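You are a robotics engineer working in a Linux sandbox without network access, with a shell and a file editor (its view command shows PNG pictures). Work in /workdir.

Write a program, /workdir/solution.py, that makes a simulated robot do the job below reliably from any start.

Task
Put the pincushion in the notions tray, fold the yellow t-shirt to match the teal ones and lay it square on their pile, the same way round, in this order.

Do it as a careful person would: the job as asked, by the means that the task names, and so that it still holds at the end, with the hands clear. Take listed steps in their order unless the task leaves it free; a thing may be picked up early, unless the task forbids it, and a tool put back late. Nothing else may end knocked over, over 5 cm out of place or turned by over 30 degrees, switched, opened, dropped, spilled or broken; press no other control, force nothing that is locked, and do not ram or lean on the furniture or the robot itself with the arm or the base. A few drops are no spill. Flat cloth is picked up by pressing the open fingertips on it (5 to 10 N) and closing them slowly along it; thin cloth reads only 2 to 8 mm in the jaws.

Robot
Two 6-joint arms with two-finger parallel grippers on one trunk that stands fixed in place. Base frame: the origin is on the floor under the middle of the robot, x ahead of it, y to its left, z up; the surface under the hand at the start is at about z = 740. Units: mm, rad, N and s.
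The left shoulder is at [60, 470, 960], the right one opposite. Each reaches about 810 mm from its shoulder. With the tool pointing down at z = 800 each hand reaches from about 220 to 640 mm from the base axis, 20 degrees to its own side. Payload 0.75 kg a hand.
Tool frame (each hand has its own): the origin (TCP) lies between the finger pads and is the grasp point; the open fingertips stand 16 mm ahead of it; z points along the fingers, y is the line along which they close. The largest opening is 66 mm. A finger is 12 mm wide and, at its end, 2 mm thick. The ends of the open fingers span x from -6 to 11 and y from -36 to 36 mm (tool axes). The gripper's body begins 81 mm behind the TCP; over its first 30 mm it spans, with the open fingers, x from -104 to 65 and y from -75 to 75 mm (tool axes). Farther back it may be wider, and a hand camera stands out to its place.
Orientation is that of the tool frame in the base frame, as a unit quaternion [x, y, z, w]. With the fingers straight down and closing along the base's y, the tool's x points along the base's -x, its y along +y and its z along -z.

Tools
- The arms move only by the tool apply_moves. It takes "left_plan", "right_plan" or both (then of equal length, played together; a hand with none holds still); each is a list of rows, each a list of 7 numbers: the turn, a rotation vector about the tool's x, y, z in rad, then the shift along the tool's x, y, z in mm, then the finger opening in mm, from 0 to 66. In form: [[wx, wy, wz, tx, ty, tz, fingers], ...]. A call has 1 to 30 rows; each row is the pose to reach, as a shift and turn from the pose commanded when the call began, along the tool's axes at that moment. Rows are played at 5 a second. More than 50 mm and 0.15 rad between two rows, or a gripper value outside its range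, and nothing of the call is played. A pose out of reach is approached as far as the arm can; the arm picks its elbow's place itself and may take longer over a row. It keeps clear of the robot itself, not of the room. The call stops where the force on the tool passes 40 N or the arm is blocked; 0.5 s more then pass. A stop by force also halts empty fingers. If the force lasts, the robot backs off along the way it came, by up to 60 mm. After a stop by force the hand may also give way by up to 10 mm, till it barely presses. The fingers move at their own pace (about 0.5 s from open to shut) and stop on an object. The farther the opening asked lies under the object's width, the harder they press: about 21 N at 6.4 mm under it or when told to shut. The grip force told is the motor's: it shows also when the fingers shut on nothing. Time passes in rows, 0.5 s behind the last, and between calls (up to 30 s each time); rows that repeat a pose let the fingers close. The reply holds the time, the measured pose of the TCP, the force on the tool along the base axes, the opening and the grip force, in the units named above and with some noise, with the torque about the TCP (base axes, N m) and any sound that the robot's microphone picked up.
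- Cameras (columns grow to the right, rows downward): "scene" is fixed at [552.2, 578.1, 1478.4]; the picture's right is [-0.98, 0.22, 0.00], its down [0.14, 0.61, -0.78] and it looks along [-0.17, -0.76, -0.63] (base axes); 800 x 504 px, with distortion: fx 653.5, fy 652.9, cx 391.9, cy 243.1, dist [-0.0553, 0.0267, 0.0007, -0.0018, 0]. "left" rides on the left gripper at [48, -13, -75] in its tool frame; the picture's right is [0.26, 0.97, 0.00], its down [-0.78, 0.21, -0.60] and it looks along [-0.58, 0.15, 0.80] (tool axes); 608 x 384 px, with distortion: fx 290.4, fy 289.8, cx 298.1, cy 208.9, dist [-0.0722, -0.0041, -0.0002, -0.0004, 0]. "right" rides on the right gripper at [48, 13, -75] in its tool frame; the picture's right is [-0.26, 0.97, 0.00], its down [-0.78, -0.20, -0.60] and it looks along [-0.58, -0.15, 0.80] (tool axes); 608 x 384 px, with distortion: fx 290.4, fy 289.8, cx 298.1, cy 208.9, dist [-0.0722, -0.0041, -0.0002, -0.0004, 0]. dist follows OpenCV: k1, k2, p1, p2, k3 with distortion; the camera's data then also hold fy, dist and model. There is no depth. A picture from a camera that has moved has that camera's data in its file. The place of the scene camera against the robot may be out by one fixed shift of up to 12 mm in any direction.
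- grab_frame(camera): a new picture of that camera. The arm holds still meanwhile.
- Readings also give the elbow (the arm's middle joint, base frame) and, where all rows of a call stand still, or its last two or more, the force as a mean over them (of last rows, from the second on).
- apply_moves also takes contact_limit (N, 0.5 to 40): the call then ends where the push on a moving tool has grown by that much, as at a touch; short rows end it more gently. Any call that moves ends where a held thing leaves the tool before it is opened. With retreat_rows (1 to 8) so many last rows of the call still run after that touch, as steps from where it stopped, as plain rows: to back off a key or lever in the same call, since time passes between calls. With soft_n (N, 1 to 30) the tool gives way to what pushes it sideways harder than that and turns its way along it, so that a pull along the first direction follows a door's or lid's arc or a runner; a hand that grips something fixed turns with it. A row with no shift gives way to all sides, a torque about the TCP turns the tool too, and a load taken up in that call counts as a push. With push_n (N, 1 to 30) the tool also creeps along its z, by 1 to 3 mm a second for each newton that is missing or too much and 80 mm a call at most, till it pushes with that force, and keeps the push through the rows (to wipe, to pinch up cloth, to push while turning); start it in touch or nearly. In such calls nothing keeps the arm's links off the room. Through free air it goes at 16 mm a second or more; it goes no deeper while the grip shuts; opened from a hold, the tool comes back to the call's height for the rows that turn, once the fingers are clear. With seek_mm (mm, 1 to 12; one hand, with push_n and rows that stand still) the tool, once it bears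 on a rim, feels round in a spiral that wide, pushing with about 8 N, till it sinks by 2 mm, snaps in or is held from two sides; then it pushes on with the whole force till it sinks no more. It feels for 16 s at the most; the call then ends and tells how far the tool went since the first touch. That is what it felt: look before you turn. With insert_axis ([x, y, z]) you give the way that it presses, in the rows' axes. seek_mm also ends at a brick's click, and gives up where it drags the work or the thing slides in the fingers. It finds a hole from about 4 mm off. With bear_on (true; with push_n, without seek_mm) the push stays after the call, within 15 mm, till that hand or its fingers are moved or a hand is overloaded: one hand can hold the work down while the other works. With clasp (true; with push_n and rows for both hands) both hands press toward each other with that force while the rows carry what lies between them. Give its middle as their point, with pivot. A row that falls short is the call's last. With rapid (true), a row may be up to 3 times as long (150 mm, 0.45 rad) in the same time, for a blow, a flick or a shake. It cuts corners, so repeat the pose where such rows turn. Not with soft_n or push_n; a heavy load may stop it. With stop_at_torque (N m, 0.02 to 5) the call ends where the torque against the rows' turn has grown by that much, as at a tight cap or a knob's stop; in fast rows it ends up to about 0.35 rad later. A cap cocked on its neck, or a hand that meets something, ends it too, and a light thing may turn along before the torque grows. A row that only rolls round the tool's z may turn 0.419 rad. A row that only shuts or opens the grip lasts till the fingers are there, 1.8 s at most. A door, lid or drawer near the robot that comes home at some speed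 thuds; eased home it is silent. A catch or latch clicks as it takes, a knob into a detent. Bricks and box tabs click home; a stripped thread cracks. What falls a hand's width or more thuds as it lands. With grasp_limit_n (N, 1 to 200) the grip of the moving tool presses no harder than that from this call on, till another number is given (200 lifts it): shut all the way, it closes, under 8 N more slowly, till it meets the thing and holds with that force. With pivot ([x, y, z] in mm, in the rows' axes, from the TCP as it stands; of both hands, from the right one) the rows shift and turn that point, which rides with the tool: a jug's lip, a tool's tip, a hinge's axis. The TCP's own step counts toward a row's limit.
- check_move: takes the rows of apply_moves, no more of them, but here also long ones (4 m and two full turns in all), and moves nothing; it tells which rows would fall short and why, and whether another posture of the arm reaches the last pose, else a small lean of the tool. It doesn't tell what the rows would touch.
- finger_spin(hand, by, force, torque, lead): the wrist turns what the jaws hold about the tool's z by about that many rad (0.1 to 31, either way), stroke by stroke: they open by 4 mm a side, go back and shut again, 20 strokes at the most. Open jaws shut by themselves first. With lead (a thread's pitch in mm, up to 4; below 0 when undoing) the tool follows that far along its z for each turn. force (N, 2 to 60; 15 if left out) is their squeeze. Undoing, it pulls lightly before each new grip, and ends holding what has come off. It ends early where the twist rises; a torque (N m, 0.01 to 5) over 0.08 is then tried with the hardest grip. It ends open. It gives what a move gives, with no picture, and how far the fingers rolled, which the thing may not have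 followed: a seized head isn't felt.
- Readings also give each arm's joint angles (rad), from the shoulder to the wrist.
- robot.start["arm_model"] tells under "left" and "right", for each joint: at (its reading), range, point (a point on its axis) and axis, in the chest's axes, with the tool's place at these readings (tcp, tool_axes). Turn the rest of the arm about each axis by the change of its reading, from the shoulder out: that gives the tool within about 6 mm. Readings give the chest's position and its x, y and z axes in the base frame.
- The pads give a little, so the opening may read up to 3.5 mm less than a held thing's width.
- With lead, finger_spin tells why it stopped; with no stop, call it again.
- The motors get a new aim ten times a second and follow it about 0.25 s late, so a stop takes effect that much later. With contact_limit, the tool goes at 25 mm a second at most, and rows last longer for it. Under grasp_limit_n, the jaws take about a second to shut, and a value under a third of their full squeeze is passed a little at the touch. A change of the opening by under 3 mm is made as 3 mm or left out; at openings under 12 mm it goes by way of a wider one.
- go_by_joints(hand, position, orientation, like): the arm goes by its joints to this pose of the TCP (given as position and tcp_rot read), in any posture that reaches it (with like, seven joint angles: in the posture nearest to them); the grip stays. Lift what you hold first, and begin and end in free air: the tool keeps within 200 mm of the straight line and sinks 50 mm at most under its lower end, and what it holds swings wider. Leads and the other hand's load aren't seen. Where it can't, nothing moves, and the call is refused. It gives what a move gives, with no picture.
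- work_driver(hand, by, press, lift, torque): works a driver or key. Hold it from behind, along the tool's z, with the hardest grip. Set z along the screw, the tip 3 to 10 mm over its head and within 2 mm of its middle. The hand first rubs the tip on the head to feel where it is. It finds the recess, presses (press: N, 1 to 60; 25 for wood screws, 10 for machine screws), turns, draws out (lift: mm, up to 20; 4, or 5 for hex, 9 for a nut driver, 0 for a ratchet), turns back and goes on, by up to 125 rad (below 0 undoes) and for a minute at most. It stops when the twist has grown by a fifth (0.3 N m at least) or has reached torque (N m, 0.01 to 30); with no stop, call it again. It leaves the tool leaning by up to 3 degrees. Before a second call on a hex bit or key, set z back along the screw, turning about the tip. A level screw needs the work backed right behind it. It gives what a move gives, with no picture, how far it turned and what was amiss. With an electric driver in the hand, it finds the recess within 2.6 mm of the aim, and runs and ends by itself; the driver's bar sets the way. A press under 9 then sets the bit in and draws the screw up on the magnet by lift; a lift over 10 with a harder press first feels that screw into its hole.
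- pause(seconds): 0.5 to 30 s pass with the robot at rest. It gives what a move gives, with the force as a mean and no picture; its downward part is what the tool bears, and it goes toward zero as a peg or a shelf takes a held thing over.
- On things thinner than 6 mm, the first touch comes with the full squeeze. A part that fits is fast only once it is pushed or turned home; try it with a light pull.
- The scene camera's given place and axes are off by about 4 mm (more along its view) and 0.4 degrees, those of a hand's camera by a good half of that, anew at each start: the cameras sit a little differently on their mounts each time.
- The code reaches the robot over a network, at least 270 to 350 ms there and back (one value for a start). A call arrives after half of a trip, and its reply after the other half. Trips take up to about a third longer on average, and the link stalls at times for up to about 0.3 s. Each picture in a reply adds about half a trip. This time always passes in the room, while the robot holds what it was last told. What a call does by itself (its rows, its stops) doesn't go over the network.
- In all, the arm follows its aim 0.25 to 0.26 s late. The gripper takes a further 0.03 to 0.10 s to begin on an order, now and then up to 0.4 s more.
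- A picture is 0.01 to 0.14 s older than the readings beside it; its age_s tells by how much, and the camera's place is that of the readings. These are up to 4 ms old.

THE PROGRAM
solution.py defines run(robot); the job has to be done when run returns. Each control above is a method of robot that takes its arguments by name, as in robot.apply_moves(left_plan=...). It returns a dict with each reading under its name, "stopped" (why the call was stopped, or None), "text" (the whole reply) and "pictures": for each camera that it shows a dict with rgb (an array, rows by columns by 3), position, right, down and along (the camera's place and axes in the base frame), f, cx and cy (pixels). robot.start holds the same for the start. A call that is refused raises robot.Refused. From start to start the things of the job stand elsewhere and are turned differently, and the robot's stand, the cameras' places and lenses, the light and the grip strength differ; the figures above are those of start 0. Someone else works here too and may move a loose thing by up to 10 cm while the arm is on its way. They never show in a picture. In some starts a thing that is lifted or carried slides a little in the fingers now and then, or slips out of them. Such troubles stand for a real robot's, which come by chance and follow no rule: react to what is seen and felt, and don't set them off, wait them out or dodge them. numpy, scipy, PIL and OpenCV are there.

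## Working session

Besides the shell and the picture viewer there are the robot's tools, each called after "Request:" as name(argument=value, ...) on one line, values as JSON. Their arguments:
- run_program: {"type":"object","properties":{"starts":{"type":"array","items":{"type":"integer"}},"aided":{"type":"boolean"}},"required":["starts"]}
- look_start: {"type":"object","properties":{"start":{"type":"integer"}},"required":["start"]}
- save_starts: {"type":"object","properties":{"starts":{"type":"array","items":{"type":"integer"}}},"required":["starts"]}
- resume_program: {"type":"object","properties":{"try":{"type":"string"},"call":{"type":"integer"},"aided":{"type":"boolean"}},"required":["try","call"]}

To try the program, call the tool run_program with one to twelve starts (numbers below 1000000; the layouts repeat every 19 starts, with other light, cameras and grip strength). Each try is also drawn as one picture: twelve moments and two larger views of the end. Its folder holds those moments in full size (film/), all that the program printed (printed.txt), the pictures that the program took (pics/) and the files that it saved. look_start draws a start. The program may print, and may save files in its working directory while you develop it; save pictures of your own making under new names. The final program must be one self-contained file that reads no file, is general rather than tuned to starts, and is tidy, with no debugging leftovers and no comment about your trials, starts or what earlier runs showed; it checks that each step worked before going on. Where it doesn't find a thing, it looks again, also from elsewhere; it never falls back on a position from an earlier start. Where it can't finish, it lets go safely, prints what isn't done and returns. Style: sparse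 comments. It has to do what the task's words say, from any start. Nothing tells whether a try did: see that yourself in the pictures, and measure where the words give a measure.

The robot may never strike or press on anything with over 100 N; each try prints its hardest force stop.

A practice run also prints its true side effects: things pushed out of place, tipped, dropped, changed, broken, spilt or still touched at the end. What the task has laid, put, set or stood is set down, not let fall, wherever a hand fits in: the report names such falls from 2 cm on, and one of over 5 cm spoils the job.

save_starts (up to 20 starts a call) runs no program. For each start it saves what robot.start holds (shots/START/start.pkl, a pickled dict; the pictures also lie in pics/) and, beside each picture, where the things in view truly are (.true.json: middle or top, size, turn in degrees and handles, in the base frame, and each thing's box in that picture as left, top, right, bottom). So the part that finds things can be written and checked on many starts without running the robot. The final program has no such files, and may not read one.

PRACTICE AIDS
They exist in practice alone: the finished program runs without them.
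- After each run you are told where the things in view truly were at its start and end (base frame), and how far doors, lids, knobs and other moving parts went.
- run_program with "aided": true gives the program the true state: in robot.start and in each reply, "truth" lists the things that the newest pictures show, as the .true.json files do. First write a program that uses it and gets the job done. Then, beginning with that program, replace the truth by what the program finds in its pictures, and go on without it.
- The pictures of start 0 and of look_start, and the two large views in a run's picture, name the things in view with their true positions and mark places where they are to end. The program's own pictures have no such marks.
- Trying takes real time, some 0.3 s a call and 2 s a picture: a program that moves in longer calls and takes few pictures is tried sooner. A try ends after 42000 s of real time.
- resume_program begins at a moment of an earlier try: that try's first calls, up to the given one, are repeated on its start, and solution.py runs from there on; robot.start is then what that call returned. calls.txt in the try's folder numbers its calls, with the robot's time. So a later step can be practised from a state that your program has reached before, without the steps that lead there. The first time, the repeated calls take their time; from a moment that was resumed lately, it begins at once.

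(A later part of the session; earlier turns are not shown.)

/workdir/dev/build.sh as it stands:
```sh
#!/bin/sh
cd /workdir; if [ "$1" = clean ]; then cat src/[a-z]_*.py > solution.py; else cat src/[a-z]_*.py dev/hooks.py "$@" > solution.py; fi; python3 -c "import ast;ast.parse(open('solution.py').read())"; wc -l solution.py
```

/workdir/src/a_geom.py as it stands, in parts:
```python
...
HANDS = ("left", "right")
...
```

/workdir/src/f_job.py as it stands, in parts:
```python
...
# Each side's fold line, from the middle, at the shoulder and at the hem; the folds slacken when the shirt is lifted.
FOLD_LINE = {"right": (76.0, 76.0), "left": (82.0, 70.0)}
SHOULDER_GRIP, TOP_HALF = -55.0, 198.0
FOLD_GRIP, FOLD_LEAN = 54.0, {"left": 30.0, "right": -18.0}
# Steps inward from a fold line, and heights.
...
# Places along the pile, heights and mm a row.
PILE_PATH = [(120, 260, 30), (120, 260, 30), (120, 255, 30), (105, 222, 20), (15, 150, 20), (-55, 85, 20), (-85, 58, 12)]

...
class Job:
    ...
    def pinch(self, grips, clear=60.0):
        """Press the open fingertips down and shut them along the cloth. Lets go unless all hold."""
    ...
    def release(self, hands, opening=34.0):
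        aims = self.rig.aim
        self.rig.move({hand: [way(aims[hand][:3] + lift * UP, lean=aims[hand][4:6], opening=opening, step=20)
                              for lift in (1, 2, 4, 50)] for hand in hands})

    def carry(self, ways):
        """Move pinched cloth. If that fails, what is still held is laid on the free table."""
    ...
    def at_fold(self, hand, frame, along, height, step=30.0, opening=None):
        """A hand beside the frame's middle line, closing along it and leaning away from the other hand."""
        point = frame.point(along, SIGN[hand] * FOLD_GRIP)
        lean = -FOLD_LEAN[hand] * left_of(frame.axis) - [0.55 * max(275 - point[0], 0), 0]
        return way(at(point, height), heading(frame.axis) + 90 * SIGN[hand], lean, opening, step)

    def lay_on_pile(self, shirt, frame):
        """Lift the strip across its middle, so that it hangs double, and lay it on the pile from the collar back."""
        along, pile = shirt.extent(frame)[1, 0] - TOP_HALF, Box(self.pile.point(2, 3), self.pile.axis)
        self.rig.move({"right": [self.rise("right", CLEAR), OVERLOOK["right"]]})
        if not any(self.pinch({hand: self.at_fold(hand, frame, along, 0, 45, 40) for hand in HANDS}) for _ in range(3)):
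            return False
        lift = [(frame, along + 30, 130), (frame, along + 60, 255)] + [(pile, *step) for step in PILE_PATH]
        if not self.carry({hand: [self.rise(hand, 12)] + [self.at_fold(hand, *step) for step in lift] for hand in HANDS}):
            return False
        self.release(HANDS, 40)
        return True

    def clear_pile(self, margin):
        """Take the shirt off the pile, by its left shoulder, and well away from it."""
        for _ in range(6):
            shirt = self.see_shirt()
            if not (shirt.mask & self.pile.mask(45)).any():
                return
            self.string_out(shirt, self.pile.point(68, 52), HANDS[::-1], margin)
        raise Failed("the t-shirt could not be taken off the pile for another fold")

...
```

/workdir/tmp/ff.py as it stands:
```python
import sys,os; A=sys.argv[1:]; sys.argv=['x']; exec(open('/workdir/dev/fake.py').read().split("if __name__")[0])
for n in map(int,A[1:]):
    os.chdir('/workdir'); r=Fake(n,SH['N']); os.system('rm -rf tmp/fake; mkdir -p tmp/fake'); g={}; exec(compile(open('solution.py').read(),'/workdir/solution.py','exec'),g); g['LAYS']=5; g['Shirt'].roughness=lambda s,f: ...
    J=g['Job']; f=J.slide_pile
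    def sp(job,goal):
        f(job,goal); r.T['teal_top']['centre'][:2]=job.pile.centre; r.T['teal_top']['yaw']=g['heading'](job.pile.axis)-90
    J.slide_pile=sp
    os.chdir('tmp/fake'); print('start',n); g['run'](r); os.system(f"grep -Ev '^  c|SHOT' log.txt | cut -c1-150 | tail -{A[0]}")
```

```bash
cd /workdir && cp -r src tmp/src_030 && python3 - <<'E'
import re
s=open('src/f_job.py').read()
s=s.replace('''FOLD_LINE = {"right": (76.0, 76.0), "left": (82.0, 70.0)}''','''FOLD_LINE = {"right": (80.0, 78.0), "left": (85.0, 74.0)}''')
s=s.replace('''FOLD_GRIP, FOLD_LEAN = 54.0, {"left": 30.0, "right": -18.0}''','''FOLD_GRIP, FOLD_LEAN = 48.0, {"left": 30.0, "right": -18.0}''')
s=s.replace('''PILE_PATH = [(120, 260, 30), (120, 260, 30), (120, 255, 30), (105, 222, 20), (15, 150, 20), (-55, 85, 20), (-85, 58, 12)]''','''PILE_PATH = [(105, 222, 15), (15, 150, 15), (-48, 88, 15), (-75, 60, 12)]''')
old=s[s.index('        if not any(self.pinch({hand: self.at_fold(hand, frame, along, 0, 45, 40)'):s.index('    def clear_pile')]
new='''        # A wide bite takes in the tucked sides too, so that they don't fall open.
        if not any(self.pinch({hand: self.at_fold(hand, frame, along, 0, 45, 64) for hand in HANDS}) for _ in range(3)):
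            return False
        lift = [(frame, along, 12), (frame, along + 30, 130), (frame, along + 60, 255), (pile, 120, 255, 25)]
        for steps in (lift, [(pile, *step) for step in PILE_PATH]):
            if not self.carry({hand: [self.at_fold(hand, *step) for step in steps] for hand in HANDS}):
                return False
        self.release(HANDS, 40)
        return True

'''
s=s.replace(old,new)
open('src/f_job.py','w').write(s)
E
cat dev/z1.py; cat dev/fake.py | head -80; cat dev/path.py
```

```text
FOLDS = 2
def vary(L):
    v = dict(zip((3, 4, 5, 7, 8, 10, 12, 14, 15, 16, 17, 18), "AB" * 6)).get(L, "A"); log("VAR", v)
    if v == "B": FOLD_LINE.update(right=(62.0, 94.0), left=(81.0, 80.0))
"""kinematic stand-in: checks row limits, draws flat things"""
import sys,os,pickle,numpy as np,cv2
from scipy.spatial.transform import Rotation as Rot
sys.path.insert(0,'/workdir/dev'); os.chdir('/workdir'); import layouts, calib1
class Fake:
    class Refused(Exception): pass
    def __init__(s,n,shape):
        s.start=pickle.load(open(f'/workdir/shots/{n}/start.pkl','rb')); s.T=layouts.things(n); s.T.update({k:v for k,v in layouts.things(n+19).items() if k not in s.T})
        s.p={};s.R={};s.g={};s.m={}; s.t=0; s.shape=shape; s.hold=None; s.rays={}
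        for h in('left','right'):
            s.p[h]=np.array(s.start[h+'_position']);s.R[h]=Rot.from_quat(s.start[h+'_tcp_rot']).as_matrix();s.g[h]=66; c=s.start['pictures'][h]
            s.m[h]=s.R[h].T@(c['position']-s.p[h]),s.R[h].T@np.array([c['right'],c['down'],c['along']]).T
            uv=np.stack(np.meshgrid(np.arange(608),np.arange(384)),-1).reshape(-1,2); s.rays[h]=calib1.rays(dict(c,right=np.eye(3)[0],down=np.eye(3)[1],along=np.eye(3)[2]),uv).reshape(384,608,3)
        tr=s.T['notions tray']['top']; s.near=tr[0]-375; s.left=np.clip(tr[1]+670,255,385); s.pin=np.array(s.T['pincushion']['centre'][:2]); s.start['truth']=s.truth()
    def truth(s):
        s.T["yellow t-shirt"].update(neck=[0,0,0],lies_open=1,top_z=0,corners=[[0,0,0]]*4); s.T['yellow t-shirt']['own_corners']=[[*s.poly()[i],741] for i in s.shape[1]]
        return list(s.T.values())
    def poly(s): return np.array(s.shape[0],float)+[s.near,0]
    def reply(s):
        r={'stopped':None,'text':'','t':s.t}
        for h in s.p: r.update({h+'_position':s.p[h].tolist(),h+'_tcp_rot':Rot.from_matrix(s.R[h]).as_quat().tolist(),h+'_opening':max(s.g[h],50 if s.hold==h else 3),h+'_ft_force':[0,0,0],h+'_joint angles':[0]*7})
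        return r
    def go_by_joints(s,hand,position,orientation,like): s.p[hand]=np.array(position);s.R[hand]=Rot.from_quat(orientation).as_matrix(); s.t+=3; return s.reply()
    def pause(s,seconds): s.t+=seconds; return s.reply()
    def apply_moves(s,**k):
        ns={len(v) for n,v in k.items() if n.endswith('_plan')}; assert len(ns)==1 and 1<=min(ns)<=30; s.t+=.85+.2*min(ns); f=3 if k.get('rapid') else 1
        for h in s.p:
            if h+'_plan' not in k: continue
            P=np.array(k[h+'_plan']); assert np.isfinite(P).all(); Q=np.vstack([np.zeros(7),P]); assert np.linalg.norm(np.diff(Q[:,3:6],axis=0),axis=1).max()<=50*f
            r=Rot.from_rotvec(Q[:,:3]); assert (r[:-1].inv()*r[1:]).magnitude().max()<=.15*f; assert P[:,6].min()>=0 and P[:,6].max()<=66
            s.p[h]=s.p[h]+s.R[h]@P[-1,3:6]; s.R[h]=s.R[h]@r[-1].as_matrix(); s.g[h]=P[-1,6]
            if s.g[h]<50 and s.p[h][2]<782 and np.linalg.norm(s.p[h][:2]-s.pin)<12: s.hold=h
            if s.hold==h: s.pin=s.p[h][:2].copy(); s.hold=h if s.g[h]<55 else None
        return s.reply()
    def grab_frame(s,camera):
        s.t+=.4; c=dict(s.start['pictures'][camera])
        if camera!='scene':
            h=camera; o=s.p[h]+s.R[h]@s.m[h][0]; A=s.R[h]@s.m[h][1]; c.update(position=o,right=A[:,0],down=A[:,1],along=A[:,2]); d=s.rays[h]@A.T
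            im=np.zeros((384,608,3),np.float32)+[120,90,80]
            def draw(poly,z,col):
                m=np.zeros((1500,1100),np.uint8); cv2.fillPoly(m,[np.int32((np.array(poly)+[0,900])*16)],255,shift=4); P=(o[:2]+d[...,:2]*(o[2]-z)/np.maximum(-d[...,2:],1e-3)+[0,900]).astype(np.float32)
                a=cv2.remap(m,P[...,0],P[...,1],1)[...,None]/255.; im[:]=im*(1-a)+a*col
            circ=lambda c,r:np.array(c[:2])+r*np.array([[np.cos(a),np.sin(a)] for a in np.arange(0,6.28,.2)])
            draw([[s.near,s.left],[s.near+663,s.left],[s.near+663,s.left-1000],[s.near,s.left-1000]],740,[220,220,220]); draw(s.poly(),743,[200,165,70]); a_=np.arange(-46,47,4.); U=np.c_[s.poly()[8][0]-60+a_**2/48,s.poly()[8][1]+a_]; draw(np.r_[U-[2,0],U[::-1]+[2,0]],743,[150,120,50])
            t=s.T['notions tray']; draw(layouts.box(t['top'],[170,110],t['yaw']),758,[190,160,112]); a=np.radians(t['yaw']); draw(circ(np.array(t['top'][:2])+48*np.array([np.cos(a),np.sin(a)]),24),758,[220,220,220])
            t=s.T['teal_top']; draw(layouts.box(t['centre'],t['size'],t['yaw']),776,[80,125,128]); a=np.radians(t['yaw']+90); draw(circ(np.array(t['centre'][:2])+60*np.array([np.cos(a),np.sin(a)]),15),776,[60,95,98])
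            draw(circ(s.pin,26),758,[110,45,42]); im[cv2.imread(f'/workdir/tmp/mask_{h}.png',0)<90]=20; c['rgb']=cv2.GaussianBlur(im,(0,0),.8).astype(np.uint8)
        return {'pictures':{camera:c},'truth':s.truth(),'stopped':None,'text':''}
T=np.array([[0,142],[230,142],[235,190],[310,215],[353,105],[367,85],[380,65],[392,45],[385,0],[392,-45],[380,-65],[367,-85],[353,-105],[310,-215],[235,-190],[230,-142],[0,-142]])
SH={'N':(T+[30,30],[16,0,13,3]),'F':(T*[-1,1]+[410,30],[0,10,3,7])}
if __name__=='__main__':
    for n in map(int,sys.argv[2:]):
        os.chdir('/workdir'); r=Fake(n,SH[sys.argv[1]]); os.system(f'rm -rf tmp/fake; mkdir -p tmp/fake'); g={}; exec(compile(open('solution.py').read(),'/workdir/solution.py','exec'),g); os.chdir('tmp/fake'); print('start',n); g['run'](r)
import sys,glob,re
for f in sorted(glob.glob(f'runs/{sys.argv[1]}_start*/log.txt')):
    out=[];L=open(f).read().split('\n');ctx=''
    for i,l in enumerate(L):
        if l.startswith('NEXT'): ctx=l.split()[1]
        elif l.startswith('> string_out'): ctx='STR'
        elif l.startswith('> tuck_side'): ctx='tuck'
        elif l.startswith('> lay_on_pile'): ctx='LAY'
        elif l.startswith('> clear_pile'): out.append('CLEAR')
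        elif l.startswith('PINCH'):
            w=re.findall(r"'(\w+@\d+|\?)'",l); h=next((x for x in L[i+1:] if x.startswith('  held')),'')
            out.append(ctx+('' if ctx in('tuck','LAY') else '('+','.join(w).replace('hem','h')+')')+('' if 'True' in h else '!miss'))
        elif l.startswith('  area') and 'flat None' not in l: out.append('{'+l.split(', ')[-2][0]+l.split(', ')[-1].replace('np.float64(','').replace('np.False_','short')[:5].strip(')')+'}')
        elif l.startswith('NOTE') and l.split()[2]=='False': out.append('REJECT')
        elif l.startswith('STACK'): out.append('U='+l.split()[5])
        elif l.startswith('VAR'): out.append('\n   ['+l[4:]+']')
        elif 'left the tool' in l: out.append('!slip')
        elif 'stopped in row' in l: out.append('!stop'+''.join(re.findall(r'at (\d+) N',l)))
        elif l.startswith('Traceback'): out.append('TRACEBACK')
    print(f.split('/')[1][9:],' '.join(out))
```

```bash
cd /workdir && echo "" > dev/z0.py && dev/build.sh dev/z0.py && timeout 550 python3 tmp/ff.py 25 5 2>&1 | tail -40
```

```text
1502 solution.py
  held True
< string_out None
  area 115588.0 hem None flat (array([594.4,  31.8]), 0.4, np.float64(389.0), True, 0.5)
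> string_out c130
PINCH {'right': ([466.0, -160.0], 'A@60')}
  held True
< string_out None
  area 115588.0 hem None flat (array([594.4,  31.8]), 0.4, np.float64(389.0), True, 0.5)
> string_out c139
PINCH {'right': ([466.0, -160.0], 'A@60')}
  held True
< string_out None
  area 115588.0 hem None flat (array([594.4,  31.8]), 0.4, np.float64(389.0), True, 0.5)
> string_out c148
PINCH {'right': ([466.0, -160.0], 'A@60')}
  held True
< string_out None
> let_go c154
< let_go None
> slide_pile c155
< slide_pile None
STACK stack v48 c167 untidy inf ext [ 56. 202. 134. 238.] gaps 0.21 est [0. 0.] 0 corners [[-378, 396], [-378, 396], [-378, 396], [-378, 396]] neck [-
PILE ([342.0, -428.0], -5.7, 208, 191) [([np.float64(337.25183731120376), np.float64(-432.07223526747936)], -5.698607733877196), ([325.0, -443.0], -8.
> let_go c172
< let_go None
start 5
Not done: the yellow t-shirt is not folded neatly on the pile in its place (the t-shirt could not be taken off the pile for another fold).
wall 20 t 404.04999999999995
```

Request:
run_program(starts=[119,121,129,127,132,114,115,116,120,123,125,117], aided=true)

```text
start 119: the program ran to its end; ended at 364 s after 168 calls; force stops 0; side effects: none; picture: runs/031_start119/film.png
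truly, at the start (base frame, mm): pincushion middle [235.0, 51.0, 756.0], turned -92.0 degrees; notions tray top [556.0, -327.0, 745.0], turned -76.0 degrees; yellow t-shirt middle [377.0, -43.0, 770.0], its own corners (two of the hem, then the upper outer ends) [[320.0, -48.0, 741.0], [345.0, 11.0, 741.0], [378.0, 55.0, 741.0], [417.0, -68.0, 741.0]], the middle of its top edge [376.0, 10.0, 772.0], 22% lying open; folded teal t-shirt middle [332.0, -437.0, 770.0], turned -96.0 degrees; notions tray middle [556.0, -327.0, 751.0], turned -76.0 degrees; folded teal t-shirt middle [325.0, -443.0, 750.0], turned -98.0 degrees; binding reel middle [582.0, -372.0, 753.0], turned -91.0 degrees; fabric bolt middle [750.0, -451.0, 794.0], turned -90.0 degrees; fabric bolt middle [750.0, -459.0, 758.0], turned -93.0 degrees
truly, at the end (base frame, mm): pincushion middle [548.0, -302.0, 761.0], turned -84.0 degrees; notions tray top [556.0, -327.0, 745.0], turned -76.0 degrees; yellow t-shirt middle [320.0, -420.0, 799.0], its own corners (two of the hem, then the upper outer ends) [[360.0, -434.0, 785.0], [370.0, -463.0, 787.0], [372.0, -426.0, 790.0], [361.0, -384.0, 800.0]], the middle of its top edge [431.0, -450.0, 783.0], 29% lying open; folded teal t-shirt middle [330.0, -434.0, 770.0], turned -98.0 degrees; folded teal t-shirt middle [330.0, -431.0, 750.0], turned -99.0 degrees
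Done: the pincushion is in the tray, and the yellow t-shirt is folded on the pile.
wall 2058 t 363.9

start 121: the program ran to its end; ended at 676 s after 276 calls; force stops 0; side effects: none; picture: runs/031_start121/film.png
truly, at the start (base frame, mm): pincushion middle [243.0, 20.0, 756.0], turned -25.0 degrees; notions tray top [563.0, -353.0, 745.0], turned -53.0 degrees; yellow t-shirt middle [401.0, -94.0, 770.0], its own corners (two of the hem, then the upper outer ends) [[344.0, -88.0, 741.0], [379.0, -35.0, 741.0], [421.0, 1.0, 741.0], [435.0, -127.0, 741.0]], the middle of its top edge [409.0, -42.0, 772.0], 22% lying open; folded teal t-shirt middle [302.0, -362.0, 770.0], turned -78.0 degrees; folded teal t-shirt middle [298.0, -367.0, 750.0], turned -80.0 degrees; notions tray middle [563.0, -353.0, 751.0], turned -53.0 degrees; binding reel middle [605.0, -384.0, 753.0], turned -68.0 degrees
truly, at the end (base frame, mm): pincushion middle [541.0, -349.0, 761.0], turned -36.0 degrees; notions tray top [563.0, -353.0, 745.0], turned -53.0 degrees; yellow t-shirt middle [292.0, -364.0, 795.0], its own corners (two of the hem, then the upper outer ends) [[345.0, -279.0, 785.0], [377.0, -434.0, 785.0], [318.0, -360.0, 785.0], [350.0, -376.0, 800.0]], the middle of its top edge [396.0, -363.0, 782.0], 29% lying open; folded teal t-shirt middle [303.0, -361.0, 770.0], turned -81.0 degrees; folded teal t-shirt middle [309.0, -355.0, 750.0], turned -81.0 degrees
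Done: the pincushion is in the tray, and the yellow t-shirt is folded on the pile.
wall 4548 t 675.4

start 129: the program ran to its end; ended at 1197 s after 497 calls; force stops 0; side effects: none; picture: runs/031_start129/film.png
truly, at the start (base frame, mm): pincushion middle [226.0, 223.0, 756.0], turned -90.0 degrees; notions tray top [567.0, -247.0, 745.0], turned -118.0 degrees; yellow t-shirt middle [343.0, -18.0, 770.0], its own corners (two of the hem, then the upper outer ends) [[286.0, -15.0, 741.0], [319.0, 40.0, 741.0], [358.0, 78.0, 741.0], [379.0, -49.0, 741.0]], the middle of its top edge [349.0, 35.0, 772.0], 21% lying open; folded teal t-shirt middle [324.0, -361.0, 770.0], turned -74.0 degrees; folded teal t-shirt middle [320.0, -365.0, 750.0], turned -76.0 degrees; notions tray middle [567.0, -247.0, 751.0], turned -118.0 degrees; binding reel middle [556.0, -299.0, 753.0], turned -133.0 degrees
truly, at the end (base frame, mm): pincushion middle [578.0, -238.0, 761.0], turned -168.0 degrees; notions tray top [567.0, -263.0, 745.0], turned -121.0 degrees; yellow t-shirt middle [326.0, -365.0, 797.0], its own corners (two of the hem, then the upper outer ends) [[399.0, -322.0, 795.0], [423.0, -435.0, 788.0], [351.0, -337.0, 801.0], [376.0, -360.0, 812.0]], the middle of its top edge [419.0, -338.0, 782.0], 29% lying open; folded teal t-shirt middle [331.0, -359.0, 770.0], turned -77.0 degrees; folded teal t-shirt middle [348.0, -346.0, 750.0], turned -76.0 degrees
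Done: the pincushion is in the tray, and the yellow t-shirt is folded on the pile.
wall 7345 t 1196.8

start 127: the program ran to its end; ended at 767 s after 314 calls; force stops 0; side effects: none; picture: runs/031_start127/film.png
truly, at the start (base frame, mm): pincushion middle [247.0, 214.0, 756.0], turned -125.0 degrees; notions tray top [550.0, -396.0, 745.0], turned -63.0 degrees; yellow t-shirt middle [394.0, 4.0, 770.0], its own corners (two of the hem, then the upper outer ends) [[348.0, -29.0, 741.0], [339.0, 34.0, 741.0], [345.0, 89.0, 741.0], [442.0, 3.0, 741.0]], the middle of its top edge [365.0, 49.0, 772.0], 21% lying open; folded teal t-shirt middle [316.0, -424.0, 770.0], turned -89.0 degrees; folded teal t-shirt middle [312.0, -431.0, 750.0], turned -91.0 degrees; notions tray middle [550.0, -396.0, 751.0], turned -63.0 degrees; binding reel middle [587.0, -434.0, 753.0], turned -78.0 degrees
truly, at the end (base frame, mm): pincushion middle [534.0, -380.0, 761.0], turned 168.0 degrees; notions tray top [550.0, -396.0, 745.0], turned -63.0 degrees; yellow t-shirt middle [325.0, -436.0, 798.0], its own corners (two of the hem, then the upper outer ends) [[395.0, -401.0, 782.0], [393.0, -485.0, 790.0], [371.0, -459.0, 811.0], [373.0, -441.0, 800.0]], the middle of its top edge [427.0, -453.0, 782.0], 29% lying open; folded teal t-shirt middle [338.0, -422.0, 770.0], turned -93.0 degrees; folded teal t-shirt middle [340.0, -420.0, 750.0], turned -93.0 degrees
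Done: the pincushion is in the tray, and the yellow t-shirt is folded on the pile.
wall 4849 t 766.6

start 132: the program ran to its end; ended at 920 s after 360 calls; force stops 0; side effects: none; picture: runs/031_start132/film.png
truly, at the start (base frame, mm): pincushion middle [362.0, 185.0, 756.0], turned 24.0 degrees; notions tray top [633.0, -359.0, 745.0], turned -82.0 degrees; yellow t-shirt middle [455.0, -119.0, 770.0], its own corners (two of the hem, then the upper outer ends) [[398.0, -120.0, 741.0], [427.0, -63.0, 741.0], [464.0, -22.0, 741.0], [493.0, -148.0, 741.0]], the middle of its top edge [457.0, -66.0, 772.0], 21% lying open; folded teal t-shirt middle [416.0, -344.0, 770.0], turned -94.0 degrees; folded teal t-shirt middle [409.0, -351.0, 750.0], turned -97.0 degrees
truly, at the end (base frame, mm): pincushion middle [633.0, -334.0, 761.0], turned -50.0 degrees; notions tray top [633.0, -359.0, 745.0], turned -82.0 degrees; yellow t-shirt middle [394.0, -335.0, 798.0], its own corners (two of the hem, then the upper outer ends) [[451.0, -304.0, 785.0], [416.0, -353.0, 799.0], [455.0, -342.0, 789.0], [445.0, -348.0, 800.0]], the middle of its top edge [506.0, -355.0, 782.0], 31% lying open; folded teal t-shirt middle [410.0, -343.0, 770.0], turned -96.0 degrees; folded teal t-shirt middle [408.0, -340.0, 750.0], turned -96.0 degrees
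Done: the pincushion is in the tray, and the yellow t-shirt is folded on the pile.
wall 5595 t 920.1

start 114: the program ran to its end; ended at 336 s after 142 calls; force stops 0; side effects: none; picture: runs/031_start114/film.png
truly, at the start (base frame, mm): pincushion middle [277.0, 97.0, 756.0], turned -112.0 degrees; notions tray top [617.0, -439.0, 745.0], turned -54.0 degrees; yellow t-shirt middle [506.0, -80.0, 770.0], its own corners (two of the hem, then the upper outer ends) [[451.0, -97.0, 741.0], [463.0, -34.0, 741.0], [487.0, 16.0, 741.0], [551.0, -97.0, 741.0]], the middle of its top edge [494.0, -28.0, 773.0], 22% lying open; folded teal t-shirt middle [393.0, -470.0, 770.0], turned -97.0 degrees; folded teal t-shirt middle [385.0, -476.0, 750.0], turned -100.0 degrees
truly, at the end (base frame, mm): pincushion middle [599.0, -415.0, 761.0], turned -178.0 degrees; notions tray top [617.0, -439.0, 745.0], turned -54.0 degrees; yellow t-shirt middle [368.0, -470.0, 795.0], its own corners (two of the hem, then the upper outer ends) [[451.0, -438.0, 788.0], [398.0, -559.0, 791.0], [397.0, -473.0, 786.0], [425.0, -487.0, 786.0]], the middle of its top edge [471.0, -500.0, 782.0], 30% lying open; folded teal t-shirt middle [387.0, -472.0, 770.0], turned -100.0 degrees; folded teal t-shirt middle [381.0, -468.0, 750.0], turned -99.0 degrees
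Done: the pincushion is in the tray, and the yellow t-shirt is folded on the pile.
wall 2142 t 335.6

start 115: the program ran to its end; ended at 318 s after 139 calls; force stops 0; side effects: none; picture: runs/031_start115/film.png
truly, at the start (base frame, mm): pincushion middle [306.0, 87.0, 756.0], turned 37.0 degrees; notions tray top [605.0, -369.0, 745.0], turned -76.0 degrees; yellow t-shirt middle [426.0, -86.0, 770.0], its own corners (two of the hem, then the upper outer ends) [[381.0, -121.0, 741.0], [370.0, -58.0, 741.0], [375.0, -3.0, 741.0], [474.0, -87.0, 741.0]], the middle of its top edge [396.0, -42.0, 772.0], 21% lying open; folded teal t-shirt middle [365.0, -385.0, 770.0], turned -70.0 degrees; folded teal t-shirt middle [362.0, -389.0, 750.0], turned -72.0 degrees; notions tray middle [605.0, -369.0, 751.0], turned -76.0 degrees
truly, at the end (base frame, mm): pincushion middle [593.0, -348.0, 761.0], turned -17.0 degrees; notions tray top [605.0, -369.0, 745.0], turned -76.0 degrees; yellow t-shirt middle [350.0, -388.0, 797.0], its own corners (two of the hem, then the upper outer ends) [[392.0, -334.0, 784.0], [420.0, -407.0, 787.0], [385.0, -371.0, 790.0], [409.0, -362.0, 799.0]], the middle of its top edge [454.0, -362.0, 782.0], 29% lying open; folded teal t-shirt middle [364.0, -383.0, 770.0], turned -71.0 degrees; folded teal t-shirt middle [364.0, -377.0, 750.0], turned -72.0 degrees
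Done: the pincushion is in the tray, and the yellow t-shirt is folded on the pile.
wall 1933 t 318.2

start 116: the program ran to its end; ended at 1061 s after 412 calls; force stops 0; side effects: none; picture: runs/031_start116/film.png
truly, at the start (base frame, mm): pincushion middle [290.0, 159.0, 756.0], turned 124.0 degrees; notions tray top [538.0, -276.0, 745.0], turned -96.0 degrees; yellow t-shirt middle [355.0, -55.0, 770.0], its own corners (two of the hem, then the upper outer ends) [[298.0, -60.0, 741.0], [323.0, -1.0, 741.0], [357.0, 43.0, 741.0], [395.0, -81.0, 741.0]], the middle of its top edge [354.0, -2.0, 773.0], 22% lying open; folded teal t-shirt middle [327.0, -316.0, 770.0], turned -75.0 degrees; folded teal t-shirt middle [323.0, -320.0, 750.0], turned -78.0 degrees; notions tray middle [538.0, -276.0, 751.0], turned -96.0 degrees; binding reel middle [548.0, -327.0, 753.0], turned -111.0 degrees
truly, at the end (base frame, mm): pincushion middle [531.0, -267.0, 761.0], turned 77.0 degrees; notions tray top [538.0, -280.0, 745.0], turned -98.0 degrees; yellow t-shirt middle [309.0, -318.0, 799.0], its own corners (two of the hem, then the upper outer ends) [[372.0, -271.0, 782.0], [374.0, -330.0, 782.0], [337.0, -334.0, 806.0], [359.0, -308.0, 807.0]], the middle of its top edge [417.0, -299.0, 782.0], 27% lying open; folded teal t-shirt middle [326.0, -316.0, 770.0], turned -77.0 degrees; folded teal t-shirt middle [330.0, -310.0, 750.0], turned -77.0 degrees
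Done: the pincushion is in the tray, and the yellow t-shirt is folded on the pile.
wall 7097 t 1060.6

start 120: the program ran to its end; ended at 383 s after 163 calls; force stops 0; side effects: none; picture: runs/031_start120/film.png
truly, at the start (base frame, mm): pincushion middle [270.0, 206.0, 756.0], turned -138.0 degrees; notions tray top [606.0, -446.0, 745.0], turned -126.0 degrees; yellow t-shirt middle [382.0, -97.0, 770.0], its own corners (two of the hem, then the upper outer ends) [[332.0, -123.0, 741.0], [332.0, -59.0, 741.0], [346.0, -6.0, 741.0], [429.0, -105.0, 741.0]], the middle of its top edge [361.0, -48.0, 772.0], 22% lying open; folded teal t-shirt middle [363.0, -457.0, 770.0], turned -76.0 degrees; folded teal t-shirt middle [359.0, -461.0, 750.0], turned -79.0 degrees; notions tray middle [606.0, -446.0, 751.0], turned -126.0 degrees
truly, at the end (base frame, mm): pincushion middle [623.0, -422.0, 761.0], turned 151.0 degrees; notions tray top [606.0, -446.0, 745.0], turned -126.0 degrees; yellow t-shirt middle [351.0, -456.0, 798.0], its own corners (two of the hem, then the upper outer ends) [[422.0, -433.0, 787.0], [421.0, -465.0, 785.0], [399.0, -456.0, 792.0], [395.0, -444.0, 803.0]], the middle of its top edge [457.0, -441.0, 782.0], 29% lying open; folded teal t-shirt middle [363.0, -453.0, 770.0], turned -78.0 degrees; folded teal t-shirt middle [363.0, -447.0, 750.0], turned -79.0 degrees
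Done: the pincushion is in the tray, and the yellow t-shirt is folded on the pile.
wall 2158 t 382.4

start 123: the program ran to its end; ended at 330 s after 138 calls; force stops 0; side effects: none; picture: runs/031_start123/film.png
truly, at the start (base frame, mm): pincushion middle [258.0, 177.0, 756.0], turned 13.0 degrees; notions tray top [617.0, -445.0, 745.0], turned -96.0 degrees; yellow t-shirt middle [476.0, -86.0, 770.0], its own corners (two of the hem, then the upper outer ends) [[424.0, -109.0, 741.0], [429.0, -45.0, 741.0], [448.0, 7.0, 741.0], [522.0, -99.0, 741.0]], the middle of its top edge [459.0, -36.0, 772.0], 21% lying open; folded teal t-shirt middle [391.0, -417.0, 770.0], turned -67.0 degrees; folded teal t-shirt middle [388.0, -421.0, 750.0], turned -70.0 degrees; notions tray middle [617.0, -445.0, 751.0], turned -96.0 degrees; binding reel middle [627.0, -496.0, 753.0], turned -111.0 degrees
truly, at the end (base frame, mm): pincushion middle [618.0, -418.0, 761.0], turned -85.0 degrees; notions tray top [617.0, -445.0, 745.0], turned -96.0 degrees; yellow t-shirt middle [381.0, -417.0, 798.0], its own corners (two of the hem, then the upper outer ends) [[420.0, -366.0, 792.0], [460.0, -440.0, 784.0], [428.0, -420.0, 798.0], [407.0, -387.0, 805.0]], the middle of its top edge [474.0, -389.0, 782.0], 28% lying open; folded teal t-shirt middle [393.0, -415.0, 770.0], turned -70.0 degrees; folded teal t-shirt middle [391.0, -410.0, 750.0], turned -70.0 degrees
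Done: the pincushion is in the tray, and the yellow t-shirt is folded on the pile.
wall 2023 t 329.4

start 125: the program ran to its end; ended at 390 s after 167 calls; force stops 0; side effects: none; picture: runs/031_start125/film.png
truly, at the start (base frame, mm): pincushion middle [291.0, 281.0, 756.0], turned -164.0 degrees; notions tray top [558.0, -308.0, 745.0], turned -102.0 degrees; yellow t-shirt middle [370.0, -57.0, 770.0], its own corners (two of the hem, then the upper outer ends) [[317.0, -80.0, 741.0], [322.0, -16.0, 741.0], [340.0, 35.0, 741.0], [416.0, -69.0, 741.0]], the middle of its top edge [351.0, -8.0, 773.0], 22% lying open; folded teal t-shirt middle [299.0, -260.0, 770.0], turned -86.0 degrees; folded teal t-shirt middle [295.0, -267.0, 750.0], turned -89.0 degrees; notions tray middle [558.0, -308.0, 751.0], turned -102.0 degrees; binding reel middle [563.0, -360.0, 753.0], turned -117.0 degrees
truly, at the end (base frame, mm): pincushion middle [544.0, -301.0, 761.0], turned 126.0 degrees; notions tray top [558.0, -308.0, 745.0], turned -102.0 degrees; yellow t-shirt middle [288.0, -257.0, 798.0], its own corners (two of the hem, then the upper outer ends) [[386.0, -216.0, 785.0], [340.0, -275.0, 787.0], [336.0, -250.0, 798.0], [319.0, -278.0, 811.0]], the middle of its top edge [390.0, -262.0, 782.0], 27% lying open; folded teal t-shirt middle [297.0, -254.0, 770.0], turned -90.0 degrees; folded teal t-shirt middle [296.0, -252.0, 750.0], turned -90.0 degrees
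Done: the pincushion is in the tray, and the yellow t-shirt is folded on the pile.
wall 2537 t 389.4

start 117: the program ran to its end; ended at 371 s after 155 calls; force stops 0; side effects: none; picture: runs/031_start117/film.png
truly, at the start (base frame, mm): pincushion middle [307.0, 95.0, 756.0], turned -28.0 degrees; notions tray top [553.0, -401.0, 745.0], turned -57.0 degrees; yellow t-shirt middle [359.0, -178.0, 770.0], its own corners (two of the hem, then the upper outer ends) [[305.0, -195.0, 741.0], [316.0, -132.0, 741.0], [339.0, -83.0, 741.0], [404.0, -195.0, 741.0]], the middle of its top edge [346.0, -127.0, 773.0], 21% lying open; folded teal t-shirt middle [324.0, -542.0, 770.0], turned -81.0 degrees; notions tray middle [553.0, -401.0, 751.0], turned -57.0 degrees; folded teal t-shirt middle [320.0, -546.0, 750.0], turned -83.0 degrees; binding reel middle [593.0, -435.0, 753.0], turned -72.0 degrees
truly, at the end (base frame, mm): pincushion middle [533.0, -382.0, 761.0], turned -85.0 degrees; notions tray top [553.0, -401.0, 745.0], turned -57.0 degrees; yellow t-shirt middle [303.0, -540.0, 798.0], its own corners (two of the hem, then the upper outer ends) [[365.0, -499.0, 788.0], [372.0, -583.0, 787.0], [355.0, -545.0, 804.0], [354.0, -547.0, 815.0]], the middle of its top edge [403.0, -534.0, 782.0], 29% lying open; ball of yarn middle [660.0, 410.0, 1149.0], turned 6.0 degrees
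Done: the pincushion is in the tray, and the yellow t-shirt is folded on the pile.
wall 2237 t 370.3
```

```bash
cd /workdir; python3 dev/path.py 031; grep -H "^STACK" runs/031_*/log.txt | sed 's/runs.031_//; s/.log.txt:STACK stack//' | sed 's/ own .*//' | cut -c1-220; cat dev/stacks.py
```

```text
114 STR(A@30) ends(h0@10,A@21) ends(B@9,A@10) hem(h0@13,h1@13) {T0.85} tuck!miss tuck tuck LAY U=0.96 U=1.25
115 STR(A@25) ends(h0@41,A@31) ends(B@20,A@19) hem(h0@23,h1@21) {T0.79} tuck tuck LAY U=0.64 U=1.1
116 STR(A@30) STR(h0@20) STR(A@82) ends(h0@22,A@75) STR(A@79) STR(A@103) ends(h0@27,A@109) hem(h0@13,h1@7) {T1.61} sleeves(B@9,A@15) hem(h0@14,h1@8) {T0.78} tuck !slip ends(B@26,h1@13) ends(B@5,A@2) hem(h0@15,h1@13) {T0.82} tuck tuck LAY U=1.23 U=1.62 CLEAR STR(A@32) STR(B@150) STR(h0@13) ends(A@15,h0@71) ends(A@20,B@105) ends(A@18,h0@10) STR(A@10) ends(h0@78,A@7) ends(h1@61,B@25) ends(A@4,B@29) hem(h1@9,h0@13) {FNone} STR(A@22) ends(B@31,A@17) hem(h0@8,h1@11) {T0.82} tuck!miss tuck!miss tuck tuck LAY U=0.67 U=0.79
117 STR(B@109)!miss STR(B@109)!miss STR(A@23) ends(h0@13,A@47) ends(B@17,A@51) hem(h0@15,h1@15) {T0.74} tuck tuck LAY U=0.88 U=0.84
119 STR(A@22) ends(h0@16,A@22) ends(B@17,A@18) hem(h0@18,h1@20) {T0.69} tuck tuck LAY U=0.73 U=0.8
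120 STR(A@30) ends(B@36,A@18) hem(h0@13,h1@14) {T0.82} tuck !slip hem(h0@16,h1@15) {T0.88} tuck tuck LAY U=0.73 U=0.79
121 STR(A@29) ends(h0@7,A@27) ends(B@8,A@9) hem(h0@11,h1@2) {T0.94} tuck tuck LAY U=1.0 U=1.3 CLEAR STR(B@37) STR(B@9) ends(h1@27,B@5) ends(A@4,B@21) hem(h1@5,h0@12) {FNone} STR(A@38) ends(h0@12,A@29) ends(B@8,A@30) hem(h0@4,h1@10) {T0.81} tuck tuck LAY U=0.83 U=1.04
123 STR(A@23) ends(h0@33,A@32) ends(B@9,A@29) hem(h0@15,h1@16) {T0.8} tuck tuck LAY U=0.76 U=0.93
125 STR(A@22) ends(h0@24,A@30) ends(B@17,A@29) hem(h0@15,h1@14) {T1.38} sleeves(B@46,A@43) {T0.54} hem(h0@18,h1@7) {T0.97} tuck tuck LAY U=0.68 U=1.02
127 STR(A@33) ends(h0@10,A@27) ends(B@7,A@23) hem(h0@5,h1@36) {T2.94} sleeves(B@40,A@50) {T0.68} hem(h0@9,h1@6) {T1.39} sleeves(B@4,A@35) hem(h0@9,h1@8) {T0.67} tuck tuck LAY U=1.27 U=0.91 CLEAR STR(B@47) STR(B@11) ends(A@9,B@7) hem(h1@15,h0@11) {FNone} STR(A@21) ends(h0@13,A@29) ends(B@8,A@21) hem(h0@8,h1@1) {T0.67} tuck tuck LAY U=0.94 U=1.47
129 STR(A@28) ends(h0@10,A@16) ends(B@7,A@6) hem(h0@14,h1@15) {T0.73} tuck tuck LAY U=1.48 U=1.27 CLEAR STR(B@47) !slip STR(B@42) STR(A@15) ends(B@16,A@18) hem(h0@13,h1@7) {T1.05} sleeves(B@21,A@14) hem(h0@13,h1@5) {T0.74} tuck tuck LAY U=1.12 U=1.33 CLEAR STR(h0@3) STR(B@114) ends(h0@72,B@143) ends(h1@60,A@12) ends(B@7,A@10) hem(h0@13,h1@15) {T0.75} tuck tuck LAY U=1.06 U=1.18 CLEAR STR(h0@7) STR(h0@68) ends(A@40,h1@100) ends(B@8,h1@68) ends(B@31,A@12) hem(h0@13,h1@11) {T0.65} tuck tuck LAY U=1.04 U=1.24
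132 STR(A@24) ends(h0@14,A@12) ends(B@16,A@6) hem(h0@17,h1@19) {T0.85} tuck tuck LAY U=1.2 U=1.31 CLEAR STR(h0@28) STR(B@15) ends(h1@9,B@14) ends(A@17,B@12) hem(h1@13,h0@22) {FNone} STR(A@57) ends(h0@15,A@53) hem(h0@17,B@15) STR(h0@14) ends(B@95,h0@22) ends(A@114,B@14) ends(h1@25,B@14) STR(B@9) STR(h1@9) ends(B@14,h1@8) ends(B@11,A@15) hem(h0@20,h1@18) {T0.86} tuck tuck LAY U=0.87 U=0.76
start114 v39 c127 untidy 0.96 ext [-102. -106.  101.   93.] gaps 0.14 est [-7.  2.] 0 corners [[83, -88], [78, 93], [-84, 87], [-100, -76]] neck [ 87. -12.] top 827.0
start114 v42 c141 untidy 1.25 ext [-108. -111.   98.   95.] gaps 0.16 est [-2. -2.] 3 corners [[77, 92], [-86, 86], [-101, -76], [82, -89]] neck [ 88. -13.] top 826.0
start115 v39 c124 untidy 0.64 ext [-98. -87. 104.  99.] gaps 0.11 est [ 7. -5.] -1 corners [[84, -89], [77, 86], [-86, 90], [-94, -70]] neck [92. -9.] top 827.0
start115 v42 c138 untidy 1.1 ext [-99. -88. 103.  96.] gaps 0.11 est [ 4. -7.] 0 corners [[84, -91], [77, 85], [-86, 90], [-95, -71]] neck [92. -9.] top 826.0
start116 v59 c212 untidy 1.23 ext [-108.  -76.  118.   98.] gaps 0.14 est [-9.  2.] -2 corners [[90, -60], [82, 95], [-104, 83], [-85, -70]] neck [105.  29.] top 830.0
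start116 v62 c225 untidy 1.62 ext [-110.  -84.  119.   94.] gaps 0.16 est [-7.  4.] 2 corners [[90, -60], [81, 92], [-106, 82], [-87, -71]] neck [106.  29.] top 830.0
start116 v105 c398 untidy 0.67 ext [-100.  -90.   98.   92.] gaps 0.11 est [-7.  2.] 0 corners [[79, -83], [72, 86], [-86, 80], [-84, -82]] neck [93. -4.] top 827.0
start116 v108 c411 untidy 0.79 ext [-98. -91. 104.  92.] gaps 0.13 est [-9.  3.] 2 corners [[78, -83], [70, 85], [-87, 81], [-86, -82]] neck [92. -4.] top 827.0
start117 v43 c140 untidy 0.88 ext [-96. -93. 100. 105.] gaps 0.11 est [ 3. -5.] -1 corners [[83, -70], [70, 98], [-81, 94], [-99, -81]] neck [86.  4.] top 828.0
start117 v46 c154 untidy 0.84 ext [-110.  -96.   93.   98.] gaps 0.14 est [ 7. -1.] 4 corners [[82, -72], [76, 88], [-84, 94], [-102, -82]] neck [86.  3.] top 828.0
start119 v51 c154 untidy 0.73 ext [-100.  -88.  108.   98.] gaps 0.12 est [ 5. -3.] -2 corners [[81, -85], [82, 91], [-80, 91], [-104, -65]] neck [101.  -2.] top 827.0
start119 v54 c167 untidy 0.8 ext [-103.  -89.  111.   94.] gaps 0.13 est [ 6. -1.] 2 corners [[82, 90], [-81, 89], [-106, -66], [82, -85]] neck [102.  -2.] top 827.0
start120 v45 c149 untidy 0.73 ext [-95. -98. 105.  98.] gaps 0.12 est [-5. -1.] 0 corners [[77, 93], [-88, 83], [-93, -80], [64, -107]] neck [94. -6.] top 827.0
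start120 v48 c162 untidy 0.79 ext [ -95. -101.  108.   95.] gaps 0.13 est [-6.  2.] 1 corners [[63, -107], [83, 85], [-87, 84], [-95, -79]] neck [94. -8.] top 827.0
start121 v39 c124 untidy 1.0 ext [ -98. -101.  102.  101.] gaps 0.13 est [-6. -3.] -1 corners [[76, 91], [-89, 82], [-87, -76], [66, -108]] neck [ 89. -15.] top 825.0
start121 v42 c137 untidy 1.3 ext [-105. -112.   99.   94.] gaps 0.17 est [-3.  1.] 4 corners [[66, -108], [75, 89], [-90, 80], [-89, -78]] neck [ 89. -15.] top 825.0
start121 v75 c262 untidy 0.83 ext [-98. -99. 105.  99.] gaps 0.14 est [-4. -2.] 0 corners [[76, 87], [-90, 77], [-88, -73], [75, -100]] neck [ 92. -17.] top 825.0
start121 v78 c275 untidy 1.04 ext [ -97. -102.  109.   97.] gaps 0.18 est [-9. -2.] 3 corners [[74, -101], [74, 88], [-91, 77], [-89, -73]] neck [ 92. -17.] top 824.0
start123 v39 c124 untidy 0.76 ext [-97. -95. 103.  89.] gaps 0.13 est [-0. -3.] -1 corners [[94, 70], [-90, 81], [-87, -74], [71, -92]] neck [84. -4.] top 825.0
start123 v42 c137 untidy 0.93 ext [-95. -96. 111.  91.] gaps 0.16 est [-4. -5.] 2 corners [[72, -92], [94, 71], [-91, 80], [-87, -76]] neck [85. -3.] top 825.0
start125 v47 c153 untidy 0.68 ext [-95. -94. 105.  86.] gaps 0.12 est [ 5. -4.] -2 corners [[78, 79], [-64, 82], [-94, -75], [72, -102]] neck [92. -8.] top 828.0
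start125 v50 c166 untidy 1.02 ext [-100.  -96.  104.   90.] gaps 0.17 est [ 8. -6.] 2 corners [[79, 79], [-63, 83], [-94, -74], [73, -102]] neck [93. -8.] top 828.0
start127 v51 c170 untidy 1.27 ext [-101. -107.  105.  101.] gaps 0.15 est [-5. -4.] -1 corners [[70, 102], [-93, 80], [-102, -80], [51, -111]] neck [90. -9.] top 818.0
start127 v54 c183 untidy 0.91 ext [-106. -105.  104.   95.] gaps 0.14 est [-3. -3.] 2 corners [[73, 91], [-93, 80], [-102, -81], [58, -103]] neck [90. -9.] top 818.0
start127 v85 c300 untidy 0.94 ext [ -96. -106.   98.   88.] gaps 0.12 est [-3. -5.] 1 corners [[79, -97], [73, 77], [-88, 80], [-83, -91]] neck [ 89. -27.] top 823.0
start127 v88 c313 untidy 1.47 ext [ -70. -110.  122.   86.] gaps 0.11 est [-28.  -5.] 3 corners [[71, 78], [-90, 79], [-83, -92], [78, -96]] neck [ 91. -26.] top 823.0
start129 v43 c137 untidy 1.48 ext [-103. -107.  118.  106.] gaps 0.17 est [-5. -0.] 0 corners [[60, -109], [78, 100], [-91, 87], [-96, -78]] neck [106.  18.] top 827.0
start129 v46 c150 untidy 1.27 ext [-103. -112.  117.   95.] gaps 0.16 est [-3.  3.] 3 corners [[59, -109], [79, 95], [-90, 86], [-98, -78]] neck [108.  15.] top 827.0
start129 v75 c259 untidy 1.12 ext [-101. -109.  107.   91.] gaps 0.18 est [-2.  1.] -1 corners [[77, 85], [-79, 78], [-102, -74], [49, -104]] neck [100.   7.] top 829.0
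start129 v78 c272 untidy 1.33 ext [ -90. -110.  122.   89.] gaps 0.19 est [-16.  -1.] 2 corners [[50, -104], [76, 85], [-81, 76], [-104, -76]] neck [100.   8.] top 829.0
start129 v105 c371 untidy 1.06 ext [-93. -96.  97.  90.] gaps 0.09 est [-3.  1.] -1 corners [[74, -96], [77, 86], [-85, 81], [-83, -77]] neck [87.  2.] top 825.0
start129 v108 c384 untidy 1.18 ext [-76. -97. 117.  88.] gaps 0.11 est [-21.  -1.] 2 corners [[75, -97], [76, 85], [-87, 80], [-83, -78]] neck [87.  2.] top 824.0
start129 v135 c483 untidy 1.04 ext [ -94. -101.   96.  100.] gaps 0.13 est [-2. -0.] 0 corners [[69, -102], [64, 99], [-90, 79], [-83, -72]] neck [89.  1.] top 825.0
start129 v138 c496 untidy 1.24 ext [ -86. -111.  107.   93.] gaps 0.16 est [-12.   3.] 3 corners [[68, -104], [72, 83], [-91, 77], [-84, -74]] neck [90.  1.] top 825.0
start132 v43 c139 untidy 1.2 ext [ -99. -110.  106.   93.] gaps 0.14 est [ 2. -1.] 0 corners [[56, -113], [81, 83], [-94, 77], [-104, -80]] neck [ 94. -19.] top 819.0
start132 v46 c152 untidy 1.31 ext [-107. -112.  104.   94.] gaps 0.16 est [6. 1.] 3 corners [[82, 83], [-95, 77], [-104, -80], [56, -114]] neck [ 95. -20.] top 819.0
start132 v95 c346 untidy 0.87 ext [-101.  -93.  105.  105.] gaps 0.12 est [3. 0.] -1 corners [[70, -95], [76, 102], [-94, 90], [-99, -80]] neck [96. -2.] top 829.0
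start132 v98 c359 untidy 0.76 ext [-105.  -96.  105.   98.] gaps 0.13 est [7. 1.] 2 corners [[77, 101], [-97, 88], [-101, -80], [70, -94]] neck [97. -2.] top 827.0
import sys,glob,cv2,numpy as np
run=sys.argv[1]; idx=int(sys.argv[3]) if len(sys.argv)>3 else 0; ims=[]
for n in sys.argv[2].split(','):
    f=sorted(glob.glob(f'runs/{run}_start{n}/k[0-9]*.png'))
    for g in (f if idx==99 else f[idx:][:1] if idx>=0 else f[idx:][:1]):
        im=cv2.imread(g); cv2.putText(im,n+':'+g.split('/')[-1][1:3],(3,14),0,0.5,(0,140,0),1); ims.append(im)
per=5
while len(ims)%per: ims.append(0*ims[0])
cv2.imwrite('tmp/a.png',np.vstack([np.hstack(ims[i:i+per]) for i in range(0,len(ims),per)]))
```

```bash
cd /workdir && python3 - <<'E'
import glob,cv2,numpy as np
ims=[]
for n in (114,115,116,117,119,120,121,123,125,127,129,132):
    f=sorted(glob.glob(f'runs/031_start{n}/k[0-9]*.png'))
    im=cv2.imread(f[-2]); cv2.putText(im,str(n),(3,14),0,0.5,(0,140,0),1); ims.append(im)
cv2.imwrite('tmp/a.png',np.vstack([np.hstack(ims[i:i+4]) for i in range(0,12,4)]))
E
ls runs/031_start114 | head -20; ls runs/031_start114/film
```

```text
calls.txt
film
film.png
k08_stack.png
k09_stack.png
log.txt
m01_see.png
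m02_see.png
m03_see.png
m04_see.png
m05_see.png
m06_see.png
m07_see.png
pics
printed.txt
solution.py
state.pkl
v001_left.pkl
v002_left.pkl
v003_left.pkl
00_0s.png
01_20s.png
02_42s.png
03_61s.png
04_82s.png
05_107s.png
06_142s.png
07_167s.png
08_198s.png
09_232s.png
10_292s.png
11_336s.png
```

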